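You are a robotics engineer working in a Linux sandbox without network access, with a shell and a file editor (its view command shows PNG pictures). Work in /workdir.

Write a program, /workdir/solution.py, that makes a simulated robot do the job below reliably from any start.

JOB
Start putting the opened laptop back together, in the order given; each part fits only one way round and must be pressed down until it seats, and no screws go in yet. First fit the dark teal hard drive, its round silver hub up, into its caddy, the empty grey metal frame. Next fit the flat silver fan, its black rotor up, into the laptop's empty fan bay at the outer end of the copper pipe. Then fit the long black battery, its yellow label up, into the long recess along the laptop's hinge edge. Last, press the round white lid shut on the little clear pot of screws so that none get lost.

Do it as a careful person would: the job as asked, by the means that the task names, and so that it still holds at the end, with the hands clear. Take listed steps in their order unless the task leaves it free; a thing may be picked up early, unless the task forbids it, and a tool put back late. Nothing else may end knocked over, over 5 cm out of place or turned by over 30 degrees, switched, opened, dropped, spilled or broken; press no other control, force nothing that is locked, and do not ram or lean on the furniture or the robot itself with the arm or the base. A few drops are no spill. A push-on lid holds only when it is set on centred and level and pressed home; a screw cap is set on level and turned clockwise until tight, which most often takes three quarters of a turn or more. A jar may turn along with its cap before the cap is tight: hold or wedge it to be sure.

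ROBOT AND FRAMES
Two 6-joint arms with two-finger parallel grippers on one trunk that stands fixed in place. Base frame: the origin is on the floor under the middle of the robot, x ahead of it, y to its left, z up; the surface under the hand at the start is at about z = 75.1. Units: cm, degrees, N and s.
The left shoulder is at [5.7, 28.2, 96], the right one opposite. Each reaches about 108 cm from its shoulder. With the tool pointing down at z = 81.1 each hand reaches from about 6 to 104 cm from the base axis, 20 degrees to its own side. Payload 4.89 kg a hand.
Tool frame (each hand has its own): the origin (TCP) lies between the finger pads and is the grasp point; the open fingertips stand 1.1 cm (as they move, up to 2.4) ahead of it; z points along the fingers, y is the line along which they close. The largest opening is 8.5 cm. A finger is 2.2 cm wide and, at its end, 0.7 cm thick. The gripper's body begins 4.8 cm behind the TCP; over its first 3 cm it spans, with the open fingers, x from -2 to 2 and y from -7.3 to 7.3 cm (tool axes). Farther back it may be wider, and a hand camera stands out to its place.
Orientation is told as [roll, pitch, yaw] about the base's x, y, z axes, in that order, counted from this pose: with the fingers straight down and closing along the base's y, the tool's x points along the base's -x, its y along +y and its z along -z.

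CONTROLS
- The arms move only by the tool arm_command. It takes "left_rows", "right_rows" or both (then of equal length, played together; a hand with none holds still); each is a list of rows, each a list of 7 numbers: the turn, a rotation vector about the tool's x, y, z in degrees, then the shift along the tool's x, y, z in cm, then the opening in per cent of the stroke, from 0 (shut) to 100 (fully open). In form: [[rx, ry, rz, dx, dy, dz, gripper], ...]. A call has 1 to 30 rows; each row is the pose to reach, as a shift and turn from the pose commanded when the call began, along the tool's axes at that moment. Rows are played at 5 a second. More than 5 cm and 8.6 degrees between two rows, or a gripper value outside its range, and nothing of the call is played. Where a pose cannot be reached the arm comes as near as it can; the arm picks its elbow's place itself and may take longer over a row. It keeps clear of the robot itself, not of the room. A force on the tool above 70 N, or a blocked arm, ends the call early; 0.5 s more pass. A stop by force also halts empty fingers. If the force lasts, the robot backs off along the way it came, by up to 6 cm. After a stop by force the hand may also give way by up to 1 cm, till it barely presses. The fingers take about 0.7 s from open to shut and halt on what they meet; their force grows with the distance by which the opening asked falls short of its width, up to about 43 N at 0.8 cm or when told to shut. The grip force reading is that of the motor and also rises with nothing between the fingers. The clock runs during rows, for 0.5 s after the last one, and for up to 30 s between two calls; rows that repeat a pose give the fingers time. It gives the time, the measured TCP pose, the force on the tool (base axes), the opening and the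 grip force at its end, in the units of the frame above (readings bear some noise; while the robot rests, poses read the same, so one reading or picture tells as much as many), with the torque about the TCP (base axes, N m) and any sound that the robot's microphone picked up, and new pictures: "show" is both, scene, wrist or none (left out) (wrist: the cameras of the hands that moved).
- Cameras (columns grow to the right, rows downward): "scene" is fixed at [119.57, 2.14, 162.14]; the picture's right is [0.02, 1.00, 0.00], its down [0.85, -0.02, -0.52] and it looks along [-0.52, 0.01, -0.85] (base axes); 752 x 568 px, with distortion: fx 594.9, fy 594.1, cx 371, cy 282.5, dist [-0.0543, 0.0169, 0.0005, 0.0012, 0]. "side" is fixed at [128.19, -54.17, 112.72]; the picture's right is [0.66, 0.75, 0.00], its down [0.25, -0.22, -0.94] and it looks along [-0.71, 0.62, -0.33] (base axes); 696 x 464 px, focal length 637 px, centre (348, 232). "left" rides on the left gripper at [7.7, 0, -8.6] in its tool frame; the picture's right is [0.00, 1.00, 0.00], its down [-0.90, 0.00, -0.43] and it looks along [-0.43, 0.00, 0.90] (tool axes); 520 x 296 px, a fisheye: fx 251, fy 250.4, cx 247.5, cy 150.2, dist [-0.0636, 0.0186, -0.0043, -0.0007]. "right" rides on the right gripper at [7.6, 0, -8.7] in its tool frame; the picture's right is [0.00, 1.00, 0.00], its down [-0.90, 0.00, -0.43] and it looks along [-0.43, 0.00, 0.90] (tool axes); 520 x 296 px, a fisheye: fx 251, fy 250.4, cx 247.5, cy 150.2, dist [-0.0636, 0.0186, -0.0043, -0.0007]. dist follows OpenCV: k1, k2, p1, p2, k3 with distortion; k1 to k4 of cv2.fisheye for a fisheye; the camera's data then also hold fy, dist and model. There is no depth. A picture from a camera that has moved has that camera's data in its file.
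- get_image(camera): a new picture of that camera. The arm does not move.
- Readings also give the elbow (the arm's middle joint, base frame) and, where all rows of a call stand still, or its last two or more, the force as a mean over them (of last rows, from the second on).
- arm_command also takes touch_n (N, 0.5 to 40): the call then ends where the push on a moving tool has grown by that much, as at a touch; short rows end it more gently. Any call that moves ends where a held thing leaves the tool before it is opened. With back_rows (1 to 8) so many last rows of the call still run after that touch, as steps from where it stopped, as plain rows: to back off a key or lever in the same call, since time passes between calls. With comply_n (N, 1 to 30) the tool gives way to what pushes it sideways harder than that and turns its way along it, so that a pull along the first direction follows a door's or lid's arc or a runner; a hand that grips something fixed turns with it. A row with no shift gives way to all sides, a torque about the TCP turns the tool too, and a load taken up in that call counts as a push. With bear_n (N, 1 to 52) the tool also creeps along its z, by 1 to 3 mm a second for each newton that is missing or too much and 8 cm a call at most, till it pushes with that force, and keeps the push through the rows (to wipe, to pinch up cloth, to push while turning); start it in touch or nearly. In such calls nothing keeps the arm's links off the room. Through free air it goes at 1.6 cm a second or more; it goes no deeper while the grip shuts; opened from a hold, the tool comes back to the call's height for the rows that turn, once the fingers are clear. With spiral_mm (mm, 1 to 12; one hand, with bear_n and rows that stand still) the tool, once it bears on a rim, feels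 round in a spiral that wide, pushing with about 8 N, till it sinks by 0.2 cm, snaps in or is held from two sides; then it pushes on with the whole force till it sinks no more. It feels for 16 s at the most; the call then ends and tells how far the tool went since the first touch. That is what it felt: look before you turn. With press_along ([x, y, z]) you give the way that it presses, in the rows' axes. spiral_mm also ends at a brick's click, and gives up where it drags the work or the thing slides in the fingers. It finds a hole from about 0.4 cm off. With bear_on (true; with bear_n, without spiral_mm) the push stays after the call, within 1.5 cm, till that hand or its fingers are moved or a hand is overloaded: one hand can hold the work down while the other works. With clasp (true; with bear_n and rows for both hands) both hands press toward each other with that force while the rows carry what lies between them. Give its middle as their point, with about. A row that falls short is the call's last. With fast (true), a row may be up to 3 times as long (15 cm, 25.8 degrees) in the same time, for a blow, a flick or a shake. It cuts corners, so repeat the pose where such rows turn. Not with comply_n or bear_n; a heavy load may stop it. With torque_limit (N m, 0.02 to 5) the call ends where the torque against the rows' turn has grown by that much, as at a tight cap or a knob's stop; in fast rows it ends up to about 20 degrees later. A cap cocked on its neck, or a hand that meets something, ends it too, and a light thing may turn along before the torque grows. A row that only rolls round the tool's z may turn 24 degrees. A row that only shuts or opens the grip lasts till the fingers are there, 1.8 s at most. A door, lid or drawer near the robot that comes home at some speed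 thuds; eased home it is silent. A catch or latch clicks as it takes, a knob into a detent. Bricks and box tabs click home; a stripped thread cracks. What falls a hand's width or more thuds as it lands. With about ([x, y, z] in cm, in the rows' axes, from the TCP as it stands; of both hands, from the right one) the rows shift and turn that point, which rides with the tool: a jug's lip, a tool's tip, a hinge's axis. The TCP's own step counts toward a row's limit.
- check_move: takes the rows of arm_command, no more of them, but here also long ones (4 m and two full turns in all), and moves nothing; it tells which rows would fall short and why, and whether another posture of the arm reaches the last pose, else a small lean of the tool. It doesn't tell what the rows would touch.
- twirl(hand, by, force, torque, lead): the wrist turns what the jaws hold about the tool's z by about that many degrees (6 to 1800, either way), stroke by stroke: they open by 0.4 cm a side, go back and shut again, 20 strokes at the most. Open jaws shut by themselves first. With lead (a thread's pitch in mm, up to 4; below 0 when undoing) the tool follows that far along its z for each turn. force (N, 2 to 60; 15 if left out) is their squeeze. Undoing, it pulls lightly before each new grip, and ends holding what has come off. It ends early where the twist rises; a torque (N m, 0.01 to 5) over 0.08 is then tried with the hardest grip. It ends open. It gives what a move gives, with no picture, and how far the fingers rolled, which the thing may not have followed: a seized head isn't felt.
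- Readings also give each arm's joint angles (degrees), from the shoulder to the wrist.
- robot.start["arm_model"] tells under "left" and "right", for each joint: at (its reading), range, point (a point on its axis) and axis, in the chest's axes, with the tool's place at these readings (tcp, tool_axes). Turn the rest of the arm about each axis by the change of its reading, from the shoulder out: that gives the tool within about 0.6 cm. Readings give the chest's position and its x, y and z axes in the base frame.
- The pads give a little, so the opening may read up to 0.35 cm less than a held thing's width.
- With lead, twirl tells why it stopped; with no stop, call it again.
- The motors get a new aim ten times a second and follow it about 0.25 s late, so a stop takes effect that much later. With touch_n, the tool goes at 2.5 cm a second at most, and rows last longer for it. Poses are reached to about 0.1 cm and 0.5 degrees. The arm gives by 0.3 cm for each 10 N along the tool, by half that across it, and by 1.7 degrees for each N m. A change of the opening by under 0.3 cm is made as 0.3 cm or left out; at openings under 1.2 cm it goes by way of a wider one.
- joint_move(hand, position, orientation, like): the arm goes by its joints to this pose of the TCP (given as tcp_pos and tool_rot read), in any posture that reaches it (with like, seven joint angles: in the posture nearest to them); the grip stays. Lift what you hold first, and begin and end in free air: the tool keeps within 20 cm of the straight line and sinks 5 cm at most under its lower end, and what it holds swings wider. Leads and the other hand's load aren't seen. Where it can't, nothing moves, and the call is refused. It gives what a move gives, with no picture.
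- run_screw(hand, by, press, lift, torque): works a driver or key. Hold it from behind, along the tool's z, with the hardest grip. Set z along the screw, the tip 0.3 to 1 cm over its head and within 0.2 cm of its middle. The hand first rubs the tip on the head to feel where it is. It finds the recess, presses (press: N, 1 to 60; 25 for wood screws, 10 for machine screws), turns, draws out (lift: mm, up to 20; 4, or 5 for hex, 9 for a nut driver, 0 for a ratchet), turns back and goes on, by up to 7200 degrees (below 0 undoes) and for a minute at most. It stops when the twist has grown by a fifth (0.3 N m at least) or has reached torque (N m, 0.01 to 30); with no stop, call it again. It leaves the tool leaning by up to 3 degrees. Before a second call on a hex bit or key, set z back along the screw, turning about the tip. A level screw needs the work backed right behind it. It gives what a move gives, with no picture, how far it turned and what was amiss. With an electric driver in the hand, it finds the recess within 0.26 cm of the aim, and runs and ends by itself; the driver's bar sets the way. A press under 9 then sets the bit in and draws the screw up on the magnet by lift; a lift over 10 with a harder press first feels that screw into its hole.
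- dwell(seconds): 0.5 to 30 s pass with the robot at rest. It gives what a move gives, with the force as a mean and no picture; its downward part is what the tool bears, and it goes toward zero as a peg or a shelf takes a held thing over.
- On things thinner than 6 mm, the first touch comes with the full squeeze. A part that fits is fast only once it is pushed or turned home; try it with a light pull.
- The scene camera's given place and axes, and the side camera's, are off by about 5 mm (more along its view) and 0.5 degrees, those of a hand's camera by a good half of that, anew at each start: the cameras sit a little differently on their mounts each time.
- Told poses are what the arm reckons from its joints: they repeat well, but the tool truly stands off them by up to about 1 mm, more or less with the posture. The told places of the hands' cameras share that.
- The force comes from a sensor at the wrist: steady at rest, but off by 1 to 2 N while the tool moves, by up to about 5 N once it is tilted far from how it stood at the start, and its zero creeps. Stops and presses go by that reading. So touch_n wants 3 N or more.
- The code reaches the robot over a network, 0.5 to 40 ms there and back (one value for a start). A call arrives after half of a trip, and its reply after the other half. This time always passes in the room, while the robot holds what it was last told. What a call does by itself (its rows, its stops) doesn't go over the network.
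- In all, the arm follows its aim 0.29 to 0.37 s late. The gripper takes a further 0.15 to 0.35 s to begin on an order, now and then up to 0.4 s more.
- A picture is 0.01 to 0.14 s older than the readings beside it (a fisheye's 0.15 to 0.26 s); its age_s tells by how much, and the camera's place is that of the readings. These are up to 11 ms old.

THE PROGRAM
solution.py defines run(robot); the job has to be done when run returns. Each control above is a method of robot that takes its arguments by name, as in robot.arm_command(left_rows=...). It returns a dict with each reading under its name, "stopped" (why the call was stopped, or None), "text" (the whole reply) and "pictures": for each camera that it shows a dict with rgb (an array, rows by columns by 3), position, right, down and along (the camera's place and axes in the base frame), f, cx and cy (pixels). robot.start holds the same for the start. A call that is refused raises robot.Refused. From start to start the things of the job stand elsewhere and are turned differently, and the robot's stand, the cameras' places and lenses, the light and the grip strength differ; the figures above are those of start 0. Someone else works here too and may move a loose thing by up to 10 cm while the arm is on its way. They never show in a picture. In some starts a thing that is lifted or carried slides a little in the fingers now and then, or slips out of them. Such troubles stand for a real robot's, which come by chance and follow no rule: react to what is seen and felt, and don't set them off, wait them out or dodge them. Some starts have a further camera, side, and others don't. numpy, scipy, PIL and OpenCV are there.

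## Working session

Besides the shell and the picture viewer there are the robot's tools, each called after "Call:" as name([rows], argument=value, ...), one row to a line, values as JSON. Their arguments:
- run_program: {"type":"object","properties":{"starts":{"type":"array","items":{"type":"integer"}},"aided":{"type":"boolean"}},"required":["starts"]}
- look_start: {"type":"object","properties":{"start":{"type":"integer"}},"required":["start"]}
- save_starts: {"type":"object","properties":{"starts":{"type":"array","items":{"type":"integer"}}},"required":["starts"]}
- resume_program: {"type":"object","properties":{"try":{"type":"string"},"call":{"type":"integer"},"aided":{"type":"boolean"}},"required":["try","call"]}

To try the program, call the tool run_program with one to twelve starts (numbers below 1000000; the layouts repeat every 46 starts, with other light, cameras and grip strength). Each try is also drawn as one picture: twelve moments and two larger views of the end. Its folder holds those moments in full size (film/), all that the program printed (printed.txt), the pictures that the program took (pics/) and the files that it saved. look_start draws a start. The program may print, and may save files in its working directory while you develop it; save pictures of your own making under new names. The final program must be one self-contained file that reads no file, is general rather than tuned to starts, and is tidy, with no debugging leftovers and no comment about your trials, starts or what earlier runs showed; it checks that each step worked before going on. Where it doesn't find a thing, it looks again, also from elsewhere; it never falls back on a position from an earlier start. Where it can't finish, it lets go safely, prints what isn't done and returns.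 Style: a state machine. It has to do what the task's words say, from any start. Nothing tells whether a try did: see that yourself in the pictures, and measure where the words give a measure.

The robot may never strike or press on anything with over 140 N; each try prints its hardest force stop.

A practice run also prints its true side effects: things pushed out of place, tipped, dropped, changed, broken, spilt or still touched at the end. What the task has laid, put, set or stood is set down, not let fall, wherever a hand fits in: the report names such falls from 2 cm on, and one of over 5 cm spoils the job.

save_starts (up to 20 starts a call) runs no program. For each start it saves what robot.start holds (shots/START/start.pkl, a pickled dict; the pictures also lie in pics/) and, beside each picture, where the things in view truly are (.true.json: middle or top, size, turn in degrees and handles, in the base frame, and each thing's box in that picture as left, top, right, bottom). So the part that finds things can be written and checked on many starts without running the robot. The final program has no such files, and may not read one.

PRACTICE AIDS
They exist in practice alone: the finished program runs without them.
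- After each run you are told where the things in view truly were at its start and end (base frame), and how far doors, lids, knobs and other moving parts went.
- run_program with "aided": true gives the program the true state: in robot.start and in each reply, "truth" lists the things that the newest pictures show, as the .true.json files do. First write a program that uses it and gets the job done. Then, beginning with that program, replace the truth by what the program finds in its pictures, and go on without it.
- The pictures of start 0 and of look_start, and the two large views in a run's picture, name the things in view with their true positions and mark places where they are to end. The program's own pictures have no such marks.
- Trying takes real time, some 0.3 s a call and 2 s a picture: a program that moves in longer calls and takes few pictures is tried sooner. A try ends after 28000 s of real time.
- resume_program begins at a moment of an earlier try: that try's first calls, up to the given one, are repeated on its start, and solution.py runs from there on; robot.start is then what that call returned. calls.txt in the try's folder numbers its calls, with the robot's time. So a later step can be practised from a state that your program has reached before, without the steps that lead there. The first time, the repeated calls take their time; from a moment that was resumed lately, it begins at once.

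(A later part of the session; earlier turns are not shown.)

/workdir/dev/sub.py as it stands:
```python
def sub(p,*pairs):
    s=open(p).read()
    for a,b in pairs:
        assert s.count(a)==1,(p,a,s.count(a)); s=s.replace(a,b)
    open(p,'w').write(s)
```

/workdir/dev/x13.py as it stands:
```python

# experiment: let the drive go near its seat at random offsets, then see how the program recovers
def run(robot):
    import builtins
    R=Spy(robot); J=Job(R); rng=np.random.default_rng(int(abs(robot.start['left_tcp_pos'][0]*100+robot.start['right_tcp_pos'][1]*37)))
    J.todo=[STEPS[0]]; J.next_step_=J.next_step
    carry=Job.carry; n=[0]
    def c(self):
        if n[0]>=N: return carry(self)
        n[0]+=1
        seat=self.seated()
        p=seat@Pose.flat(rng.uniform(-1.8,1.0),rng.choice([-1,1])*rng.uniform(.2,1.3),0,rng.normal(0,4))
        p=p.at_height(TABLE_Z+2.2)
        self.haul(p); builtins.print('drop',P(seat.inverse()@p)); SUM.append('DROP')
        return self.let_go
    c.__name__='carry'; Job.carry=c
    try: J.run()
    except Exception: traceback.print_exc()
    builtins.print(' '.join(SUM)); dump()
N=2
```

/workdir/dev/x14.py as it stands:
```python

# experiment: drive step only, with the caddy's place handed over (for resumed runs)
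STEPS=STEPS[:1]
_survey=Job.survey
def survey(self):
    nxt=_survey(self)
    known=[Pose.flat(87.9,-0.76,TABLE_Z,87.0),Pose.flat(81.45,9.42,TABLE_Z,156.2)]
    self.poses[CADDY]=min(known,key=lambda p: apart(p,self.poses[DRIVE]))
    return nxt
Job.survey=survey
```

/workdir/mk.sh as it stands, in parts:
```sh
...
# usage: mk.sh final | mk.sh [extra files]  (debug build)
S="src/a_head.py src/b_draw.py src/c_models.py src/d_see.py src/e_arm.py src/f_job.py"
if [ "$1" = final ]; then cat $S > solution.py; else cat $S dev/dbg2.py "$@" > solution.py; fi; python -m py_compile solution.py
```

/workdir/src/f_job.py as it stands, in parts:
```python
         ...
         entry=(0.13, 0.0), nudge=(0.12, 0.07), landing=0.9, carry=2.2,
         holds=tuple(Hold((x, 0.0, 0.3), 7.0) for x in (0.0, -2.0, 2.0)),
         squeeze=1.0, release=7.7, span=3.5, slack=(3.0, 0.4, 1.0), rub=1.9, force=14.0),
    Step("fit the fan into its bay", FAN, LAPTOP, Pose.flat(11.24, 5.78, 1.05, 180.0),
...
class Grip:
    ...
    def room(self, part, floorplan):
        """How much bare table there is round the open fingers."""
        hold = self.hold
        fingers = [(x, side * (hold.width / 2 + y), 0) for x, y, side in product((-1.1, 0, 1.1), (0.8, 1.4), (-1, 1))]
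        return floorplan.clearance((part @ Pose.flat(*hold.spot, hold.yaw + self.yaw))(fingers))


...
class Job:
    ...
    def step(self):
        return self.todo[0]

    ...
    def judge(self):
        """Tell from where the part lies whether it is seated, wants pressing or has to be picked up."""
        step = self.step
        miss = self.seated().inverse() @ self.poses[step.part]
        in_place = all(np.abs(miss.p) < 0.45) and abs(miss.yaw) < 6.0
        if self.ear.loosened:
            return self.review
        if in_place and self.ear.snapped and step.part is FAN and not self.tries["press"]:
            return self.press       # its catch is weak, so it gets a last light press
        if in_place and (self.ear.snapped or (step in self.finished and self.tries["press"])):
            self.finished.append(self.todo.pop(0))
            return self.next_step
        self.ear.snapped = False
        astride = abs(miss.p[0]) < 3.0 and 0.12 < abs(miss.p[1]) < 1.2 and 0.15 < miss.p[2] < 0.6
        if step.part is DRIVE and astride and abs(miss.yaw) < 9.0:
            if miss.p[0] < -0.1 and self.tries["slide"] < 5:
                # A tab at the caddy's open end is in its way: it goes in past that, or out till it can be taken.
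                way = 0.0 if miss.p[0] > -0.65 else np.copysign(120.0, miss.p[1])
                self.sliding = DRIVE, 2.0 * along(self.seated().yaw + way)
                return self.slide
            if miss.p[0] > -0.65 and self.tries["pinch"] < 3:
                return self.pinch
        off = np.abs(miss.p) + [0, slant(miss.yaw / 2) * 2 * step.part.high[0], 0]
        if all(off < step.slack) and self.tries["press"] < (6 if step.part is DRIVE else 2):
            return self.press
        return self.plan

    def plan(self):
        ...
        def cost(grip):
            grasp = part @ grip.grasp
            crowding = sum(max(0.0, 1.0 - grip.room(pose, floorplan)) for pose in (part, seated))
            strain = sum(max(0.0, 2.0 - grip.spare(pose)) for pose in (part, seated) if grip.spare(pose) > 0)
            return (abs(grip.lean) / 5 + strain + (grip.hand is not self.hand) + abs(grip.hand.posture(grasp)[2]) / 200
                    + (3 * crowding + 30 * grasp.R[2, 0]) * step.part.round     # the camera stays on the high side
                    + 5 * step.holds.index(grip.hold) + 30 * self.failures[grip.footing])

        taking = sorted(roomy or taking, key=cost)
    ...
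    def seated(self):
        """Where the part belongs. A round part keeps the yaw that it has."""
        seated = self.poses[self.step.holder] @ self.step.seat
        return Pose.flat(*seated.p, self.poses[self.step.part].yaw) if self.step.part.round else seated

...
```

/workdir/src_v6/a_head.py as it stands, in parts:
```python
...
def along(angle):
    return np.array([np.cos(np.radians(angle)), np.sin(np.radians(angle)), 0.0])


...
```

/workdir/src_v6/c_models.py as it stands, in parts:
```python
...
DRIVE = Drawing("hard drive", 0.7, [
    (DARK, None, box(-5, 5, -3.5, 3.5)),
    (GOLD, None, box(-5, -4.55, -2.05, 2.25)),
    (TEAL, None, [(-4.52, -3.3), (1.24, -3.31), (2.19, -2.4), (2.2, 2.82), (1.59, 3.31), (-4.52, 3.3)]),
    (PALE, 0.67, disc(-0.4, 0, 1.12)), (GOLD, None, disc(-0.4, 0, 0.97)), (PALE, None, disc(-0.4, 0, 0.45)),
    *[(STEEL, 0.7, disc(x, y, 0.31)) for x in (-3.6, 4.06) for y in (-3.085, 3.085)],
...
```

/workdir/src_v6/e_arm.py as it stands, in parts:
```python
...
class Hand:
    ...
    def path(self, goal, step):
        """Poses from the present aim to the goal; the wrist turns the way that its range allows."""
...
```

```bash
cd /workdir && for r in 054_start140 055_start139; do echo "== $r"; grep -E "JUDGE|REC caddy|SLIDE|PINCH|PRESS|PICK|feel|LET_GO" runs/$r/trace.txt | sed -E 's/ hard drive \[(left|right)\]//; s/ snapped False//; s/\[[0-9., ]+\]$//' | cut -c1-110 | head -32; done; grep -B8 -A3 STOP runs/054_start140/trace.txt | cut -c1-170 | head -50
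```

```text
== 054_start140
     v5 REC caddy (81.44 9.45 75.10 | 156.27 t0.0) fit 0.82 shown 0.55 
t110 c22 JUDGE miss (-1.01 0.67 0.39 | -2.41 t5.6)
t110 c22 SLIDE 
     feel True off goal (0.05 0.03 0.81 | 0.04 t0.2) tip 1.46 F [0.4 0.2 0.9] w 3.53
     v8 REC caddy (81.86 7.90 75.10 | 156.16 t0.0) fit 0.85 shown 0.55 
t130 c36 JUDGE miss (-1.05 0.65 0.42 | -2.37 t5.7)
t130 c36 SLIDE 
     feel True off goal (-0.06 0.03 0.77 | -0.19 t0.3) tip 1.44 F [0.  0.6 1.7] w 3.53
     v11 REC caddy (82.28 6.35 75.10 | 155.88 t0.0) fit 0.84 shown 0.55 
t150 c50 JUDGE miss (-1.08 0.70 0.40 | -2.14 t6.0)
t150 c50 SLIDE 
     feel True off goal (0.05 -0.03 0.78 | -0.04 t0.2) tip 1.44 F [-0.4  0.7  0.8] w 3.53
     v14 REC caddy (82.68 4.88 75.10 | 155.86 t0.0) fit 0.84 shown 0.55 
t169 c64 JUDGE miss (-1.11 0.71 0.35 | -2.16 t5.8)
t169 c64 SLIDE 
     feel True off goal (-0.03 -0.00 0.83 | -0.10 t0.1) tip 1.44 F [ 0.  -0.2  0.9] w 3.56
     v17 REC caddy (83.08 3.27 75.10 | 155.72 t0.0) fit 0.85 shown 0.55 
t189 c78 JUDGE miss (-1.12 0.66 0.37 | -2.26 t5.8)
t189 c78 SLIDE 
     feel True off goal (-0.00 0.01 0.82 | 0.23 t0.2) tip 1.44 F [-0.3 -0.4  0.3] w 3.49
     v20 REC caddy (83.45 1.56 75.10 | 155.67 t0.0) fit 0.85 shown 0.55 
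t209 c92 JUDGE miss (-1.13 0.68 0.37 | -2.18 t5.7)
t209 c92 PICK left hold 0 180 0 spare 2.5 3.4 aside None
     feel True off goal (0.06 -0.04 0.95 | -0.07 t0.1) tip 1.17 F [-0.6 -0.7  1.1] w 8.14
t216 c97 LET_GO held None w 8.14
     v23 REC caddy (83.40 1.57 75.10 | 155.56 t0.0) fit 0.85 shown 0.56 
t227 c106 JUDGE miss (-1.17 0.69 0.39 | -2.08 t5.5)
t227 c106 PICK left hold 1 180 5 spare 2.8 3.7 aside None
     feel True off goal (0.08 -0.03 0.88 | -0.28 t0.2) tip 1.13 F [-0.4 -0.2  2.1] w 8.14
t235 c111 LET_GO held None w 8.14
     v26 REC caddy (83.38 1.47 75.10 | 155.31 t0.0) fit 0.86 shown 0.56 
t246 c120 JUDGE miss (-1.12 0.65 0.40 | -2.04 t6.0)
== 055_start139
     v8 REC caddy (87.91 -0.72 75.10 | 86.96 t0.0) fit 0.85 shown 0.63 
     v9 REC caddy (87.88 -0.74 75.10 | 86.97 t0.0) fit 0.80 shown 0.64 
t184 c38 JUDGE miss (-1.33 -0.93 0.40 | 2.66 t7.0)
t184 c38 SLIDE 
     feel True off goal (0.06 0.03 0.41 | 0.06 t0.1) tip 1.07 F [-0.7 -0.5  0.6] w 3.52
     v15 REC caddy (89.55 -1.77 75.10 | 86.92 t0.0) fit 0.77 shown 0.62 
t228 c65 JUDGE miss (-1.29 -0.98 0.39 | 2.73 t7.0)
t228 c65 SLIDE 
     feel True off goal (0.08 -0.00 0.43 | 0.14 t0.2) tip 1.08 F [-0.4 -0.8  1.1] w 3.48
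     v18 REC caddy (91.14 -2.60 75.10 | 87.23 t0.0) fit 0.78 shown 0.62 
t247 c79 JUDGE miss (-1.30 -0.95 0.38 | 2.54 t6.9)
t247 c79 SLIDE 
     feel True off goal (0.11 0.00 0.44 | -0.07 t0.1) tip 1.09 F [-0.4 -0.8  0.6] w 3.52
     v21 REC caddy (92.72 -3.59 75.10 | 87.38 t0.0) fit 0.75 shown 0.61 
t267 c93 JUDGE miss (-1.28 -1.00 0.38 | 2.50 t7.0)
t267 c93 SLIDE 
     feel True off goal (0.15 -0.05 0.40 | 0.11 t0.4) tip 1.06 F [-1.3 -0.7  0.9] w 3.52
     v24 REC caddy (94.28 -4.47 75.10 | 87.72 t0.0) fit 0.74 shown 0.62 
t286 c107 JUDGE miss (-1.32 -1.01 0.38 | 2.46 t6.9)
t286 c107 SLIDE 
     feel True off goal (0.15 -0.01 0.44 | -0.07 t0.2) tip 1.10 F [-0.9 -0.9  0.7] w 3.52
     v27 REC caddy (95.87 -5.23 75.10 | 88.24 t0.0) fit 0.74 shown 0.62 
t305 c121 JUDGE miss (-1.32 -1.00 0.38 | 2.26 t7.0)
t305 c121 SLIDE 
     feel True off goal (0.52 0.06 1.34 | -0.04 t0.3) tip 0.95 F [-0.5 -0.7  1. ] w 4.05
     v31 REC caddy (90.51 -5.17 75.10 | 88.30 t0.0) fit 0.71 shown 0.63 
t330 c139 JUDGE miss (-1.44 -0.70 0.36 | 0.02 t6.7)
t330 c139 PICK right hold 0 0 5 spare 2.9 0.3 aside None
     feel True off goal (0.07 0.01 1.03 | -0.09 t0.2) tip 1.25 F [-0.6 -0.1  1.1] w 8.12
t338 c144 LET_GO held None w 8.12
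     v34 REC caddy (90.61 -5.19 75.10 | 88.47 t0.0) fit 0.72 shown 0.63 
t349 c153 JUDGE miss (-1.42 -0.68 0.37 | 0.01 t6.9)
     v81 REC hard drive (85.14 1.83 75.55 | 145.11 t5.3) fit 0.98 shown 1.00 [0.98, 0.98, 0.11, 0.11, 0.97, 0.1]
     v82 REC caddy (84.02 2.81 75.10 | 148.62 t0.0) fit 0.75 shown 0.59 [0.75, 0.53, 0.75, 0.5, 0.36, 0.56, 0.75, 0.1]
t613 c377 JUDGE hard drive [left] miss (-0.92 0.25 0.39 | -3.51 t5.3) snapped False
t613 c377 PLAN hard drive [left] 
t613 c377 PICK hard drive [left] left hold 2 180 0 spare 4.3 5.4 aside None
     v83 hard drive (85.19 1.83 75.55 | 145.14 t5.3) fit 0.99 shown 1.00 moved 0.06 
     feel True off goal (0.02 0.03 0.17 | 0.04 t0.1) tip 0.39 F [0.3 0.1 0.6] w 8.14
     v84 hard drive (85.21 1.84 75.55 | 145.09 t5.3) fit 0.96 shown 0.86 moved 0.02 
      >> t629 STOP stopped in row 2 (left hand): the held thing left the tool; the commanded pose is now the measured o
t629 c387 LET_GO hard drive [left] held None w 5.72
t632 c389 FIND hard drive [left] 
     v85 REC hard drive (85.25 1.89 75.54 | 144.61 t5.5) fit 0.98 shown 1.00 [0.98, 0.98, 0.09, 0.09, 0.97, 0.1]
--
     v149 REC hard drive (85.15 -3.60 75.67 | 147.59 t6.0) fit 0.98 shown 1.00 [0.98, 0.98, 0.16, 0.13, 0.98, 0.14]
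     v150 REC caddy (83.68 -2.49 75.10 | 151.20 t0.0) fit 0.84 shown 0.63 [0.62, 0.62, 0.84, 0.61, 0.45, 0.42, 0.84, 0.33]
t1066 c691 JUDGE hard drive [right] miss (-1.27 0.25 0.51 | -3.61 t6.0) snapped False
t1066 c691 PLAN hard drive [right] 
t1066 c691 PICK hard drive [right] right hold 0 180 0 spare 1.8 3.8 aside None
     v151 hard drive (85.17 -3.62 75.67 | 147.60 t6.0) fit 0.97 shown 1.00 moved 0.03 
     feel False off goal (-0.04 -0.02 0.19 | 0.06 t0.2) tip 0.52 F [ 0.1 -0.7  3.1] w 8.17
     v152 hard drive (85.17 -3.62 75.67 | 147.51 t6.0) fit 0.96 shown 1.00 moved 0.00 
      >> t1081 STOP stopped in row 2 (right hand): the held thing left the tool; the commanded pose is now the measured 
t1081 c701 LET_GO hard drive [right] held None w 6.12
t1085 c703 FIND hard drive [right] 
     v153 REC hard drive (85.52 -3.21 75.67 | 147.24 t5.2) fit 0.97 shown 1.00 [0.97, 0.97, 0.14, 0.1, 0.97, 0.11]
--
     v157 REC hard drive (84.65 -4.19 75.58 | 147.52 t4.8) fit 1.00 shown 1.00 [0.1, 1.0, 0.15, 0.12, 1.0, 0.13]
     v158 REC caddy (82.79 -3.09 75.10 | 151.39 t0.0) fit 0.74 shown 0.61 [0.25, 0.38, 0.74, 0.38, 0.74, 0.26, 0.74, 0.29]
t1125 c729 JUDGE hard drive [right] miss (-1.61 0.07 0.42 | -3.86 t4.8) snapped False
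t1125 c729 PLAN hard drive [right] 
t1125 c729 PICK hard drive [right] right hold 2 180 0 spare 3.3 6.0 aside None
     v159 hard drive (84.55 -4.33 75.59 | 148.09 t4.8) fit 0.97 shown 1.00 moved 0.17 
     feel True off goal (-0.02 0.08 0.25 | 0.28 t0.2) tip 0.49 F [ 0.  -0.5  1.4] w 8.14
     v160 hard drive (84.58 -4.31 75.59 | 148.13 t4.8) fit 0.93 shown 0.86 moved 0.03 
      >> t1140 STOP stopped in row 2 (right hand): the held thing left the tool; the commanded pose is now the measured 
t1140 c739 LET_GO hard drive [right] held None w 6.08
t1144 c741 FIND hard drive [right] 
     v161 REC hard drive (84.87 -3.96 75.60 | 148.25 t5.2) fit 0.98 shown 1.00 [0.98, 0.98, 0.11, 0.13, 0.98, 0.12]
--
     v172 REC hard drive (83.89 -4.38 75.57 | 148.53 t4.4) fit 0.98 shown 1.00 [0.97, 0.98, 0.1, 0.09, 0.98, 0.06]
     v173 REC caddy (82.13 -3.16 75.10 | 151.99 t0.0) fit 0.76 shown 0.60 [0.76, 0.5, 0.76, 0.53, 0.76, 0.52, 0.76, 0.27]
t1229 c800 JUDGE hard drive [right] miss (-1.57 0.24 0.41 | -3.46 t4.4) snapped False
t1229 c800 PLAN hard drive [right] 
t1229 c800 PICK hard drive [right] right hold 2 180 0 spare 4.2 6.7 aside None
     v174 hard drive (83.90 -4.39 75.57 | 148.69 t4.4) fit 0.97 shown 1.00 moved 0.02 
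     feel True off goal (0.03 -0.02 0.25 | -0.10 t0.3) tip 0.50 F [-0.2 -0.6  1.3] w 8.14
     v175 hard drive (83.93 -4.41 75.57 | 148.59 t4.4) fit 0.92 shown 0.86 moved 0.04 
      >> t1244 STOP stopped in row 6 (right hand): the held thing left the tool; the commanded pose is now the measured 
t1244 c809 LET_GO hard drive [right] held None w 6.12
t1247 c811 FIND hard drive [right] 
```

```bash
cd /workdir && grep -n "STOP" runs/054_start140/trace.txt | grep -v "held thing left" | cut -c1-200; for n in $(grep -n "STOP" runs/054_start140/trace.txt | grep -v "held thing left" | cut -d: -f1); do sed -n "$((n-9)),$((n+3))p" runs/054_start140/trace.txt | cut -c1-170; echo; done; ls runs/044_start145; grep -n -i "force" runs/044_start145/calls.txt | head
```

```text
502:      >> t1427 STOP stopped in row 1 (right hand): the force on the tool passed its limit at 70 N (the readings are from
662:      >> t1862 STOP stopped in row 1 (right hand): the force on the tool passed its limit at 70 N (the readings are from
t1404 c915 FIND hard drive [right] 
     v198 REC hard drive (84.23 -4.83 75.67 | 142.98 t5.7) fit 0.98 shown 1.00 [0.97, 0.96, 0.08, 0.07, 0.98, 0.04]
     v199 REC caddy (82.52 -3.40 75.10 | 146.42 t0.0) fit 0.74 shown 0.63 [0.74, 0.48, 0.74, 0.5, 0.74, 0.28, 0.74, 0.23]
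t1412 c922 JUDGE hard drive [right] miss (-1.67 0.24 0.51 | -3.44 t5.7) snapped False
t1412 c922 PLAN hard drive [right] 
t1412 c922 PICK hard drive [right] right hold 1 180 0 spare 1.9 4.3 aside None
     v200 hard drive (84.22 -4.83 75.67 | 142.99 t5.7) fit 0.92 shown 1.00 moved 0.01 
     feel False off goal (-0.02 0.02 0.08 | -0.30 t0.3) tip 0.48 F [ 0.6 -1.2  2.4] w 8.06
     v201 hard drive (84.23 -4.87 75.68 | 142.90 t5.7) fit 0.89 shown 1.00 moved 0.04 
      >> t1427 STOP stopped in row 1 (right hand): the force on the tool passed its limit at 70 N (the readings are from
t1427 c932 LET_GO hard drive [right] held None w 5.8
t1431 c934 FIND hard drive [right] 
     v202 REC hard drive (84.49 -4.62 75.64 | 143.39 t5.2) fit 0.98 shown 1.00 [0.98, 0.98, 0.08, 0.08, 0.98, 0.09]

t1839 c1205 FIND hard drive [right] 
     v261 REC hard drive (85.88 -11.73 75.60 | 143.05 t4.8) fit 0.97 shown 1.00 [0.97, 0.97, 0.08, 0.08, 0.97, 0.13]
     v262 REC caddy (84.21 -10.31 75.10 | 146.47 t0.0) fit 0.73 shown 0.62 [0.73, 0.37, 0.73, 0.47, 0.42, 0.38, 0.73, 0.12]
t1848 c1212 JUDGE hard drive [right] miss (-1.62 0.26 0.44 | -3.42 t4.8) snapped False
t1848 c1212 PLAN hard drive [right] 
t1848 c1212 PICK hard drive [right] right hold 2 180 0 spare 5.1 7.7 aside None
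     v263 hard drive (85.87 -11.75 75.60 | 143.04 t4.8) fit 0.99 shown 1.00 moved 0.02 
     feel False off goal (0.03 0.05 0.19 | -0.17 t0.3) tip 0.46 F [-0.2  0.2  3.8] w 8.17
     v264 hard drive (85.88 -11.74 75.60 | 143.04 t4.8) fit 0.89 shown 0.87 moved 0.02 
      >> t1862 STOP stopped in row 1 (right hand): the force on the tool passed its limit at 70 N (the readings are from
     v265 HELD (1.84 0.50 -2.45 | 178.74 t0.7) [0.91, 0.94, 0.1, 0.32]
t1863 c1224 LET_GO hard drive [right] held (1.84 0.50 -2.45 | 178.74 t0.7) w 6.08 miss (-1.63 -0.28 2.15 | -4.82 t0.3)
t1867 c1226 FIND hard drive [right] 

calls.txt
film
film.png
pics
printed.txt
solution.py
```

```bash
cd /workdir && python - <<'E'
import sys; sys.path.insert(0,'dev')
from sub import sub
sub('src/f_job.py',
("""        astride = abs(miss.p[0]) < 3.0 and""","""        astride = abs(miss.p[0]) < 2.8 and"""),
("""            if miss.p[0] < -0.1 and self.tries["slide"] < 5:""","""            if miss.p[0] < -0.1 and self.tries["slide"] < 4:"""),
("""                way = 0.0 if miss.p[0] > -0.65 else np.copysign(120.0, miss.p[1])
                self.sliding = DRIVE, 2.0 * along(self.seated().yaw + way)
""","""                self.sliding = DRIVE, (1.5 if miss.p[0] > -0.65 else -4.8 - miss.p[0]) * along(self.seated().yaw)
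"""),
("for x in (0.0, -2.0, 2.0)),\n         squeeze=1.0, release=7.7","for x in (0.0, -2.0, 2.0, -4.2)),\n         squeeze=1.0, release=7.7"),
("""                    + 5 * step.holds.index(grip.hold) + 30 * self.failures[grip.footing])""",
"""                    + 5 * step.holds.index(grip.hold) + 30 * self.failures[grip.footing]
                    + 20 * (grip.room(part, floorplan) < 0))"""))
E
grep -n "class Floorplan" -A48 src/d_see.py; ./mk.sh dev/x14.py
```

```text
255:class Floorplan:
256-    """How far each place on the table is from the things that lie there, but for one of them."""
257-    GRAIN = 0.25
258-
259-    def __init__(self, views, poses, but):
260-        xs, ys = (np.arange(low, high, self.GRAIN) for low, high in TABLE_AREA)
261-        points = np.dstack(np.meshgrid(xs, ys) + (np.full((len(ys), len(xs)), TABLE_Z),))
262-        self.corner = points[0, 0, :2]
263-        taken = np.zeros(points.shape[:2], np.uint8)
264-        for view in views:
265-            taken |= view.shows(points) & (sample(view.cloth, view.project(points)) < 0.5)
266-        own = [self.cells(poses[but](but.rim)).round().astype(np.int32)]
267-        cv2.fillPoly(taken, own, 0)
268-        cv2.polylines(taken, own, True, 0, 6)
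269-        taken = cv2.morphologyEx(taken, cv2.MORPH_OPEN, np.ones((3, 3), np.uint8))
270-        for drawing, pose in poses.items():
271-            if drawing is not but:
272-                cv2.fillPoly(taken, [self.cells(pose(drawing.rim)).round().astype(np.int32)], 1)
273-        self.room = (cv2.distanceTransform(1 - taken, cv2.DIST_L2, 5)
274-                     - cv2.distanceTransform(taken, cv2.DIST_L2, 5)) * self.GRAIN
275-
276-    def cells(self, points):
277-        return (points[:, :2] - self.corner) / self.GRAIN
278-
279-    def clearance(self, points):
280-        return float(sample(self.room, self.cells(points)).min())
281-
282-
283-def tip_reach(opening):
284-    """How far the fingertips stand ahead of the TCP: they swing forward as the hand shuts."""
285-    return float(np.interp(opening, [0, 1.7, 3.0, 3.7, 4.7, 5.9, 7.0, 7.8, 8.5],
286-                           [2.36, 2.41, 2.32, 2.24, 2.10, 1.89, 1.61, 1.33, 1.07]))
```

Call:
resume_program(try="051_start140", call=36)

```text
start 140: the program ran to its end; ended at 523 s after 313 calls; force stops 0; side effects: none; picture: runs/056_start140/film.png
truly, at the start (base frame, cm): drive caddy middle [81.5, 9.5, 75.4], turned 156.0 degrees; opened laptop middle [49.6, 18.3, 76.5], turned -89.0 degrees; screw pot middle [60.3, -4.0, 76.1], turned -90.0 degrees; solid state drive middle [75.5, -28.0, 75.4], turned -98.0 degrees; screw pot lid middle [57.0, -13.0, 75.4], turned -90.0 degrees; 8 GB memory module middle [82.0, -35.0, 75.2], turned -78.0 degrees; toothbrush middle [54.9, -3.3, 75.8], turned 23.0 degrees; 4 GB memory module middle [55.9, 26.2, 76.6], turned -89.0 degrees; copper heat sink middle [47.3, 29.5, 76.6], turned -89.0 degrees; steel parts dish middle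 [90.0, 38.0, 76.6], turned -90.0 degrees; hard drive middle [79.0, 23.0, 75.4], turned 0.0 degrees; laptop battery middle [68.6, 16.4, 75.5], turned -90.0 degrees; wireless card middle [46.8, 23.1, 76.7], turned -89.0 degrees; laptop charging plug middle [96.5, -23.9, 75.5], turned 0.0 degrees; laptop screen lid middle [49.7, 18.3, 75.3], turned to -0.0 degrees (shut 0.0, open 130.0); fan rotor middle [91.0, 21.0, 75.4], turned to 0.0 degrees (shut 0.0, open 360.0)
truly, at the end (base frame, cm): drive caddy middle [82.1, 7.5, 75.4], turned 155.0 degrees; opened laptop middle [49.6, 18.3, 76.5], turned -89.0 degrees; screw pot middle [60.3, -4.0, 76.1], turned -90.0 degrees; copper heat sink middle [47.3, 29.5, 76.6], turned -89.0 degrees; wireless card middle [46.8, 23.1, 76.7], turned -89.0 degrees; 4 GB memory module middle [55.9, 26.2, 76.6], turned -89.0 degrees; laptop screen lid middle [49.7, 18.3, 75.3], turned to -0.0 degrees (shut 0.0, open 130.0); laptop charger cord middle [74.3, -67.2, 77.6]
truly, parts that move: laptop screen lid turns from 0 (shut) to 130 (open) degrees: -0 at the start, -0 to -0 on the way, -0 at the end; fan rotor turns from 0 (shut) to 360 (open) degrees: 0 at the start, 0 to 0 on the way, 0 at the end
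hard drive f SLIDE f p g f p1 g f p2 shut f p3 c ASIDE g f p g f p3 c ASIDE g f p g f p1 shut f p2 shut f p3 c ASIDE g f P f P f P f P f
```

Call:
resume_program(try="051_start139", call=68)

```text
start 139: the program ran to its end; ended at 326 s after 133 calls; force stops 0; side effects: none; picture: runs/057_start139/film.png
truly, at the start (base frame, cm): drive caddy middle [87.8, -0.8, 75.4], turned 87.0 degrees; opened laptop middle [54.6, 8.3, 76.5], turned -89.0 degrees; screw pot middle [65.3, -14.0, 76.1], turned -90.0 degrees; 4 GB memory module middle [60.9, 16.2, 76.6], turned -89.0 degrees; screw pot lid middle [62.0, -23.0, 75.4], turned -90.0 degrees; solid state drive middle [80.5, -38.0, 75.4], turned -98.0 degrees; hard drive middle [84.0, 13.0, 75.4], turned 0.0 degrees; copper heat sink middle [52.3, 19.5, 76.6], turned -89.0 degrees; laptop battery middle [73.6, 6.4, 75.5], turned -90.0 degrees; wireless card middle [51.8, 13.1, 76.7], turned -89.0 degrees; toothbrush middle [59.9, -13.3, 75.8], turned 23.0 degrees; laptop screen lid middle [54.7, 8.3, 75.3], turned to -0.0 degrees (shut 0.0, open 130.0); steel parts dish middle [95.0, 28.0, 76.6], turned -90.0 degrees; 8 GB memory module middle [87.0, -45.0, 75.2], turned -78.0 degrees; fan rotor middle [96.0, 11.0, 75.4], turned to 0.0 degrees (shut 0.0, open 360.0); laptop fan middle [96.6, 10.8, 75.4], turned -90.0 degrees
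truly, at the end (base frame, cm): drive caddy middle [88.0, -1.4, 75.4], turned 87.0 degrees; opened laptop middle [54.6, 8.3, 76.5], turned -89.0 degrees; screw pot middle [65.3, -14.0, 76.1], turned -90.0 degrees; copper heat sink middle [52.3, 19.5, 76.6], turned -89.0 degrees; screw pot lid middle [62.0, -23.0, 75.4], turned -90.0 degrees; wireless card middle [51.8, 13.1, 76.7], turned -89.0 degrees
truly, parts that move: laptop screen lid turns from 0 (shut) to 130 (open) degrees: -0 at the start, -0 to -0 on the way, -0 at the end; fan rotor turns from 0 (shut) to 360 (open) degrees: 0 at the start, 0 to 0 on the way, 0 at the end
hard drive f SLIDE f SLIDE f p g f p3 c l SLIP f
```

```bash
cd /workdir && for r in 056_start140 057_start139; do echo "== $r"; grep -E "JUDGE|HELD|SLIDE|PINCH|PRESS|PICK|feel|LET_GO|LOWER|CARRY|ASIDE|heard| caddy " runs/$r/trace.txt | grep -v "REC caddy" | sed -E 's/ hard drive \[(left|right)\]//; s/ snapped False//' | cut -c1-125 | head -100; done; grep -n "^HELD\|^SLID\|^LYING\|^KNOWN" -A1 src/*.py
```

```text
== 056_start140
t109 c22 JUDGE miss (-1.02 0.66 0.39 | -2.42 t5.6)
t109 c22 SLIDE 
     feel True off goal (-0.01 -0.00 0.79 | -0.05 t0.0) tip 1.44 F [-0.6 -0.3  1.1] w 3.53
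t129 c36 JUDGE miss (-2.95 0.48 0.41 | -1.60 t6.0)
t129 c36 PICK left hold 0 180 0 spare 4.3 7.2 aside None
     feel True off goal (0.01 -0.02 0.83 | -0.11 t0.1) tip 1.08 F [-0.2 -0.5  1.7] w 8.14
t137 c41 LET_GO held None w 8.14
t148 c50 JUDGE miss (-2.86 0.46 0.39 | -1.76 t6.9)
t148 c50 PICK left hold 1 180 0 spare 2.0 5.2 aside None
     feel True off goal (0.01 0.01 0.88 | 0.00 t0.3) tip 1.12 F [0.3 0.1 1.4] w 8.17
t156 c55 LET_GO held None w 8.17
t167 c64 JUDGE miss (-2.91 0.48 0.39 | -1.65 t6.9)
t167 c64 PICK left hold 2 180 0 spare 6.0 9.3 aside None
     feel True off goal (-0.06 0.07 0.27 | -0.22 t0.3) tip 0.50 F [-0.3 -0.3  0.5] w 8.14
t182 c74 LET_GO held None w 6.08
t193 c83 JUDGE miss (-2.90 0.49 0.38 | -1.86 t6.9)
t193 c83 PICK left hold 3 180 5 spare 2.1 5.3 aside None
     feel True off goal (0.01 0.04 0.25 | -0.15 t0.6) tip 0.47 F [-0.5 -0.3  0.1] w 8.14
     v21 HELD (-4.22 0.00 -1.67 | -179.46 t5.1) [0.83, 0.82, 0.04, 0.07]
t211 c95 CARRY held (-4.22 0.00 -1.67 | -179.46 t5.1) w 6.95
     v22 HELD (-4.21 -0.01 -1.67 | -179.47 t5.1) [0.79, 0.8, 0.1, 0.08]
     v23 HELD (-4.22 -0.00 -1.68 | -179.48 t5.1) [0.84, 0.82, 0.08, 0.09]
     v23 caddy (82.39 8.13 75.10 | 155.87 t0.0) fit 0.00 shown 0.00 moved 0.00 
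t213 c98 PUT_ASIDE held (-4.22 -0.00 -1.68 | -179.48 t5.1) w 6.95
     feel True off goal (0.09 -0.04 1.34 | -0.15 t0.4) tip 1.08 F [-0.6  0.1  0.9] w 6.95
t222 c103 LET_GO held (-4.22 -0.00 -1.68 | -179.48 t5.1) w 6.95 miss (-2.91 0.48 0.69 | -2.09 t0.4)
t233 c112 JUDGE miss (-2.91 0.64 0.39 | -2.63 t7.0)
t233 c112 PICK left hold 0 180 0 spare 4.0 7.2 aside None
     feel True off goal (0.01 0.01 1.03 | -0.15 t0.1) tip 1.28 F [0.1 0.2 1. ] w 8.17
t241 c117 LET_GO held None w 8.17
t252 c126 JUDGE miss (-2.90 0.67 0.35 | -2.36 t6.8)
t252 c126 PICK left hold 3 180 5 spare 2.2 5.3 aside None
     feel True off goal (0.03 -0.02 0.29 | 0.10 t0.1) tip 0.50 F [ 0.1 -1.4  1.2] w 8.14
     v31 HELD (-4.22 0.01 -1.71 | -179.31 t4.7) [0.8, 0.83, 0.07, 0.09]
t266 c136 CARRY held (-4.22 0.01 -1.71 | -179.31 t4.7) w 6.95
     v32 HELD (-4.23 -0.04 -1.72 | -179.33 t4.7) [0.73, 0.77, 0.08, 0.06]
     v33 HELD (-4.22 -0.02 -1.72 | -179.33 t4.7) [0.74, 0.8, 0.17, 0.09]
     v33 caddy (82.37 8.13 75.10 | 156.02 t0.0) fit 0.00 shown 0.00 moved 0.00 
t268 c139 PUT_ASIDE held (-4.22 -0.02 -1.72 | -179.33 t4.7) w 6.95
     feel True off goal (0.16 0.06 1.33 | -0.09 t0.2) tip 1.10 F [ 0.3 -0.2  0.9] w 6.95
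t277 c144 LET_GO held (-4.22 -0.02 -1.72 | -179.33 t4.7) w 6.95 miss (-2.94 0.39 0.60 | -2.15 t0.2)
t288 c153 JUDGE miss (-2.85 0.49 0.38 | -2.64 t6.6)
t288 c153 PICK left hold 0 180 0 spare 4.1 7.2 aside None
     feel True off goal (0.02 -0.06 0.93 | 0.28 t0.2) tip 1.16 F [-0.4 -1.2  1.2] w 8.14
t295 c158 LET_GO held None w 8.14
t306 c167 JUDGE miss (-2.86 0.47 0.35 | -2.59 t6.6)
t306 c167 PICK left hold 1 180 0 spare 2.1 5.2 aside None
     feel True off goal (-0.00 -0.03 0.26 | -0.12 t0.4) tip 0.46 F [-0.2 -1.7  0.5] w 8.14
t321 c177 LET_GO held None w 6.08
t332 c186 JUDGE miss (-2.86 0.42 0.37 | -2.94 t6.6)
t332 c186 PICK left hold 2 180 0 spare 6.0 9.3 aside None
     feel True off goal (-0.05 -0.04 0.22 | -0.06 t0.5) tip 0.46 F [-0.8 -0.9  0.6] w 8.14
t347 c195 LET_GO held None w 6.08
t359 c204 JUDGE miss (-2.84 0.42 0.38 | -3.35 t6.6)
t359 c204 PICK left hold 3 180 5 spare 2.2 5.3 aside None
     feel True off goal (0.03 0.00 0.26 | -0.35 t0.3) tip 0.49 F [-0.3 -0.8  0.2] w 8.14
     v49 HELD (-4.23 0.04 -1.62 | -179.65 t4.9) [0.76, 0.76, 0.11, 0.06]
t373 c214 CARRY held (-4.23 0.04 -1.62 | -179.65 t4.9) w 6.95
     v50 HELD (-4.26 0.02 -1.61 | -179.71 t4.9) [0.72, 0.76, 0.05, 0.08]
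     v51 HELD (-4.25 0.01 -1.61 | -179.74 t4.9) [0.77, 0.77, 0.06, 0.1]
     v51 caddy (82.03 7.43 75.10 | 154.81 t0.0) fit 0.00 shown 0.00 moved 0.00 
t375 c217 PUT_ASIDE held (-4.25 0.01 -1.61 | -179.74 t4.9) w 6.95
     feel True off goal (0.14 -0.01 1.36 | -0.02 t0.2) tip 1.03 F [ 0.7 -0.5  0.8] w 6.95
t384 c222 LET_GO held (-4.25 0.01 -1.61 | -179.74 t4.9) w 6.95 miss (-2.94 -0.38 0.67 | -0.89 t0.3)
t396 c231 JUDGE miss (-2.95 -0.20 0.64 | -1.31 t0.1)
t396 c231 PRESS 
     feel True off goal (-0.01 0.00 0.67 | 0.13 t0.1) tip 1.47 F [ 0.1 -0.5  1. ] w 3.53
t434 c252 JUDGE miss (-1.22 -0.05 0.64 | -0.18 t0.2)
t434 c252 PRESS 
     feel True off goal (-0.00 0.01 0.67 | -0.08 t0.1) tip 1.47 F [ 0.4 -0.9  0.5] w 3.53
t464 c272 JUDGE miss (-0.45 0.03 0.33 | -0.15 t4.0)
t464 c272 PRESS 
     feel True off goal (0.00 -0.03 0.74 | 0.05 t0.1) tip 1.23 F [ 0.2 -0.5  0.2] w 3.53
t492 c292 JUDGE miss (-0.14 0.01 0.32 | -0.13 t4.2)
t492 c292 PRESS 
     feel True off goal (0.00 0.01 0.73 | 0.13 t0.4) tip 1.20 F [-0.1 -0.6  0.5] w 3.49
      >> t505 heard: snap
t516 c310 JUDGE miss (0.02 0.03 -0.06 | 0.02 t0.0) snapped True
== 057_start139
t185 c38 JUDGE miss (-1.31 -0.94 0.40 | 2.51 t6.9)
t185 c38 SLIDE 
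     feel True off goal (0.02 0.04 0.44 | 0.13 t0.3) tip 1.08 F [-0.9 -0.4  0.6] w 3.52
t231 c65 JUDGE miss (-2.26 -0.92 0.35 | 2.67 t6.7)
t231 c65 SLIDE 
     feel True off goal (0.06 -0.03 0.49 | -0.14 t0.2) tip 1.11 F [-0.5 -0.8  1. ] w 3.48
t250 c79 JUDGE miss (-3.41 -0.94 0.35 | 3.05 t6.7)
t250 c79 PICK right hold 0 0 5 spare 4.4 1.2 aside None
     feel True off goal (0.05 0.05 1.02 | 0.05 t0.2) tip 1.23 F [-0.3  0.   0.8] w 8.07
t258 c84 LET_GO held None w 8.07
t269 c93 JUDGE miss (-3.44 -0.92 0.40 | 2.90 t6.9)
t269 c93 PICK right hold 3 0 0 spare 5.1 1.9 aside None
     feel True off goal (-0.01 -0.00 0.22 | 0.28 t0.3) tip 0.53 F [-0.8  0.1  1.3] w 8.07
     v24 HELD (4.16 0.03 -1.91 | 0.15 t0.3) [1.0, 1.0, 1.0, 1.0]
t284 c103 CARRY held (4.16 0.03 -1.91 | 0.15 t0.3) w 6.95
     v25 HELD (4.13 -0.01 -1.91 | 0.17 t0.3) [1.0, 1.0, 1.0, 1.0]
     v26 HELD (4.19 0.03 -1.91 | 0.19 t0.3) [1.0, 1.0, 1.0, 1.0]
     v26 caddy (88.06 -1.34 75.10 | 87.35 t0.0) fit 0.58 shown 0.38 moved 0.07 
t286 c106 LOWER held (4.19 0.03 -1.91 | 0.19 t0.3) w 6.95
     v27 HELD (4.18 0.01 -1.91 | 0.19 t0.3) [1.0, 1.0, 1.0, 1.0]
     v27 caddy (88.05 -1.38 75.10 | 87.35 t0.0) fit 0.62 shown 0.09 moved 0.04 
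      >> t297 heard: snap STOP stopped in row 3 (right hand): the held thing left the tool; the commanded pose is now the mea
     feel True off goal (-0.03 -0.04 0.98 | -0.15 t0.3) tip 0.99 F [-0.3 -0.3  1.7] w 6.01
     feel True off goal (0.00 -0.00 1.01 | 0.04 t0.2) tip 0.78 F [-0.8  0.4  0.8] w 6.01
t307 c121 LET_GO held (4.18 0.01 -1.91 | 0.19 t0.3) w 6.01 miss (0.14 0.02 0.67 | 0.04 t0.2)
t318 c130 JUDGE miss (0.01 -0.06 -0.06 | 0.22 t0.0) snapped True
src/d_see.py:5:LYING = (5.0, 5.0, 0.0, 0.0, 0.0, 30.0)      # how far a pose may differ from the guess: shifts, turns
src/d_see.py-6-LOOSE = (2.0, 2.0, 0.4, 5.0, 5.0, 20.0)
src/d_see.py:7:HELD = (2.0, 2.0, 0.02, 0.0, 0.0, 20.0)
src/d_see.py:8:SLID = (2.0, 2.0, 0.3, 0.0, 8.0, 20.0)
src/d_see.py:9:KNOWN = (0.1, 0.1, 0.0, 0.0, 0.0, 0.1)
src/d_see.py-10-MOUNT_PLAY = (0.4, 0.4, 0.4, 0.4, 0.4, 0.4)
```

```bash
cd /workdir && sed -i 's/miss.p\[0\] > -0.65/miss.p[0] > -0.55/' src/f_job.py && grep -n "0.55" src/f_job.py | head; sed -i 's/rng.uniform(-1.8,1.0)/rng.uniform(-2.2,0.4)/' dev/x13.py; ./mk.sh dev/x13.py
```

```text
34:    Step("fit the hard drive into its caddy", DRIVE, CADDY, Pose.flat(-0.55, 0.01, 0.06),
40:         holds=(Hold((-0.8, 0.55, 0.12), 7.24), Hold((-2.2, 0.55, 0.12), 7.24, offset=-0.35),
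41:                Hold((-0.07, 0.25, 0.12), 6.85, yaw=90.0), Hold((-0.8, 0.55, 0.12), 7.24, offset=0.35)),
46:         squeeze=0.55, release=3.75, span=0.5, slack=(1.5, 0.6, 1.0), rub=1.3, force=33.0),
171:                self.sliding = DRIVE, (1.5 if miss.p[0] > -0.55 else -4.8 - miss.p[0]) * along(self.seated().yaw)
173:            if miss.p[0] > -0.55 and self.tries["pinch"] < 3:
257:        if ground < (0.55 if hold.offset else 0.4):
```

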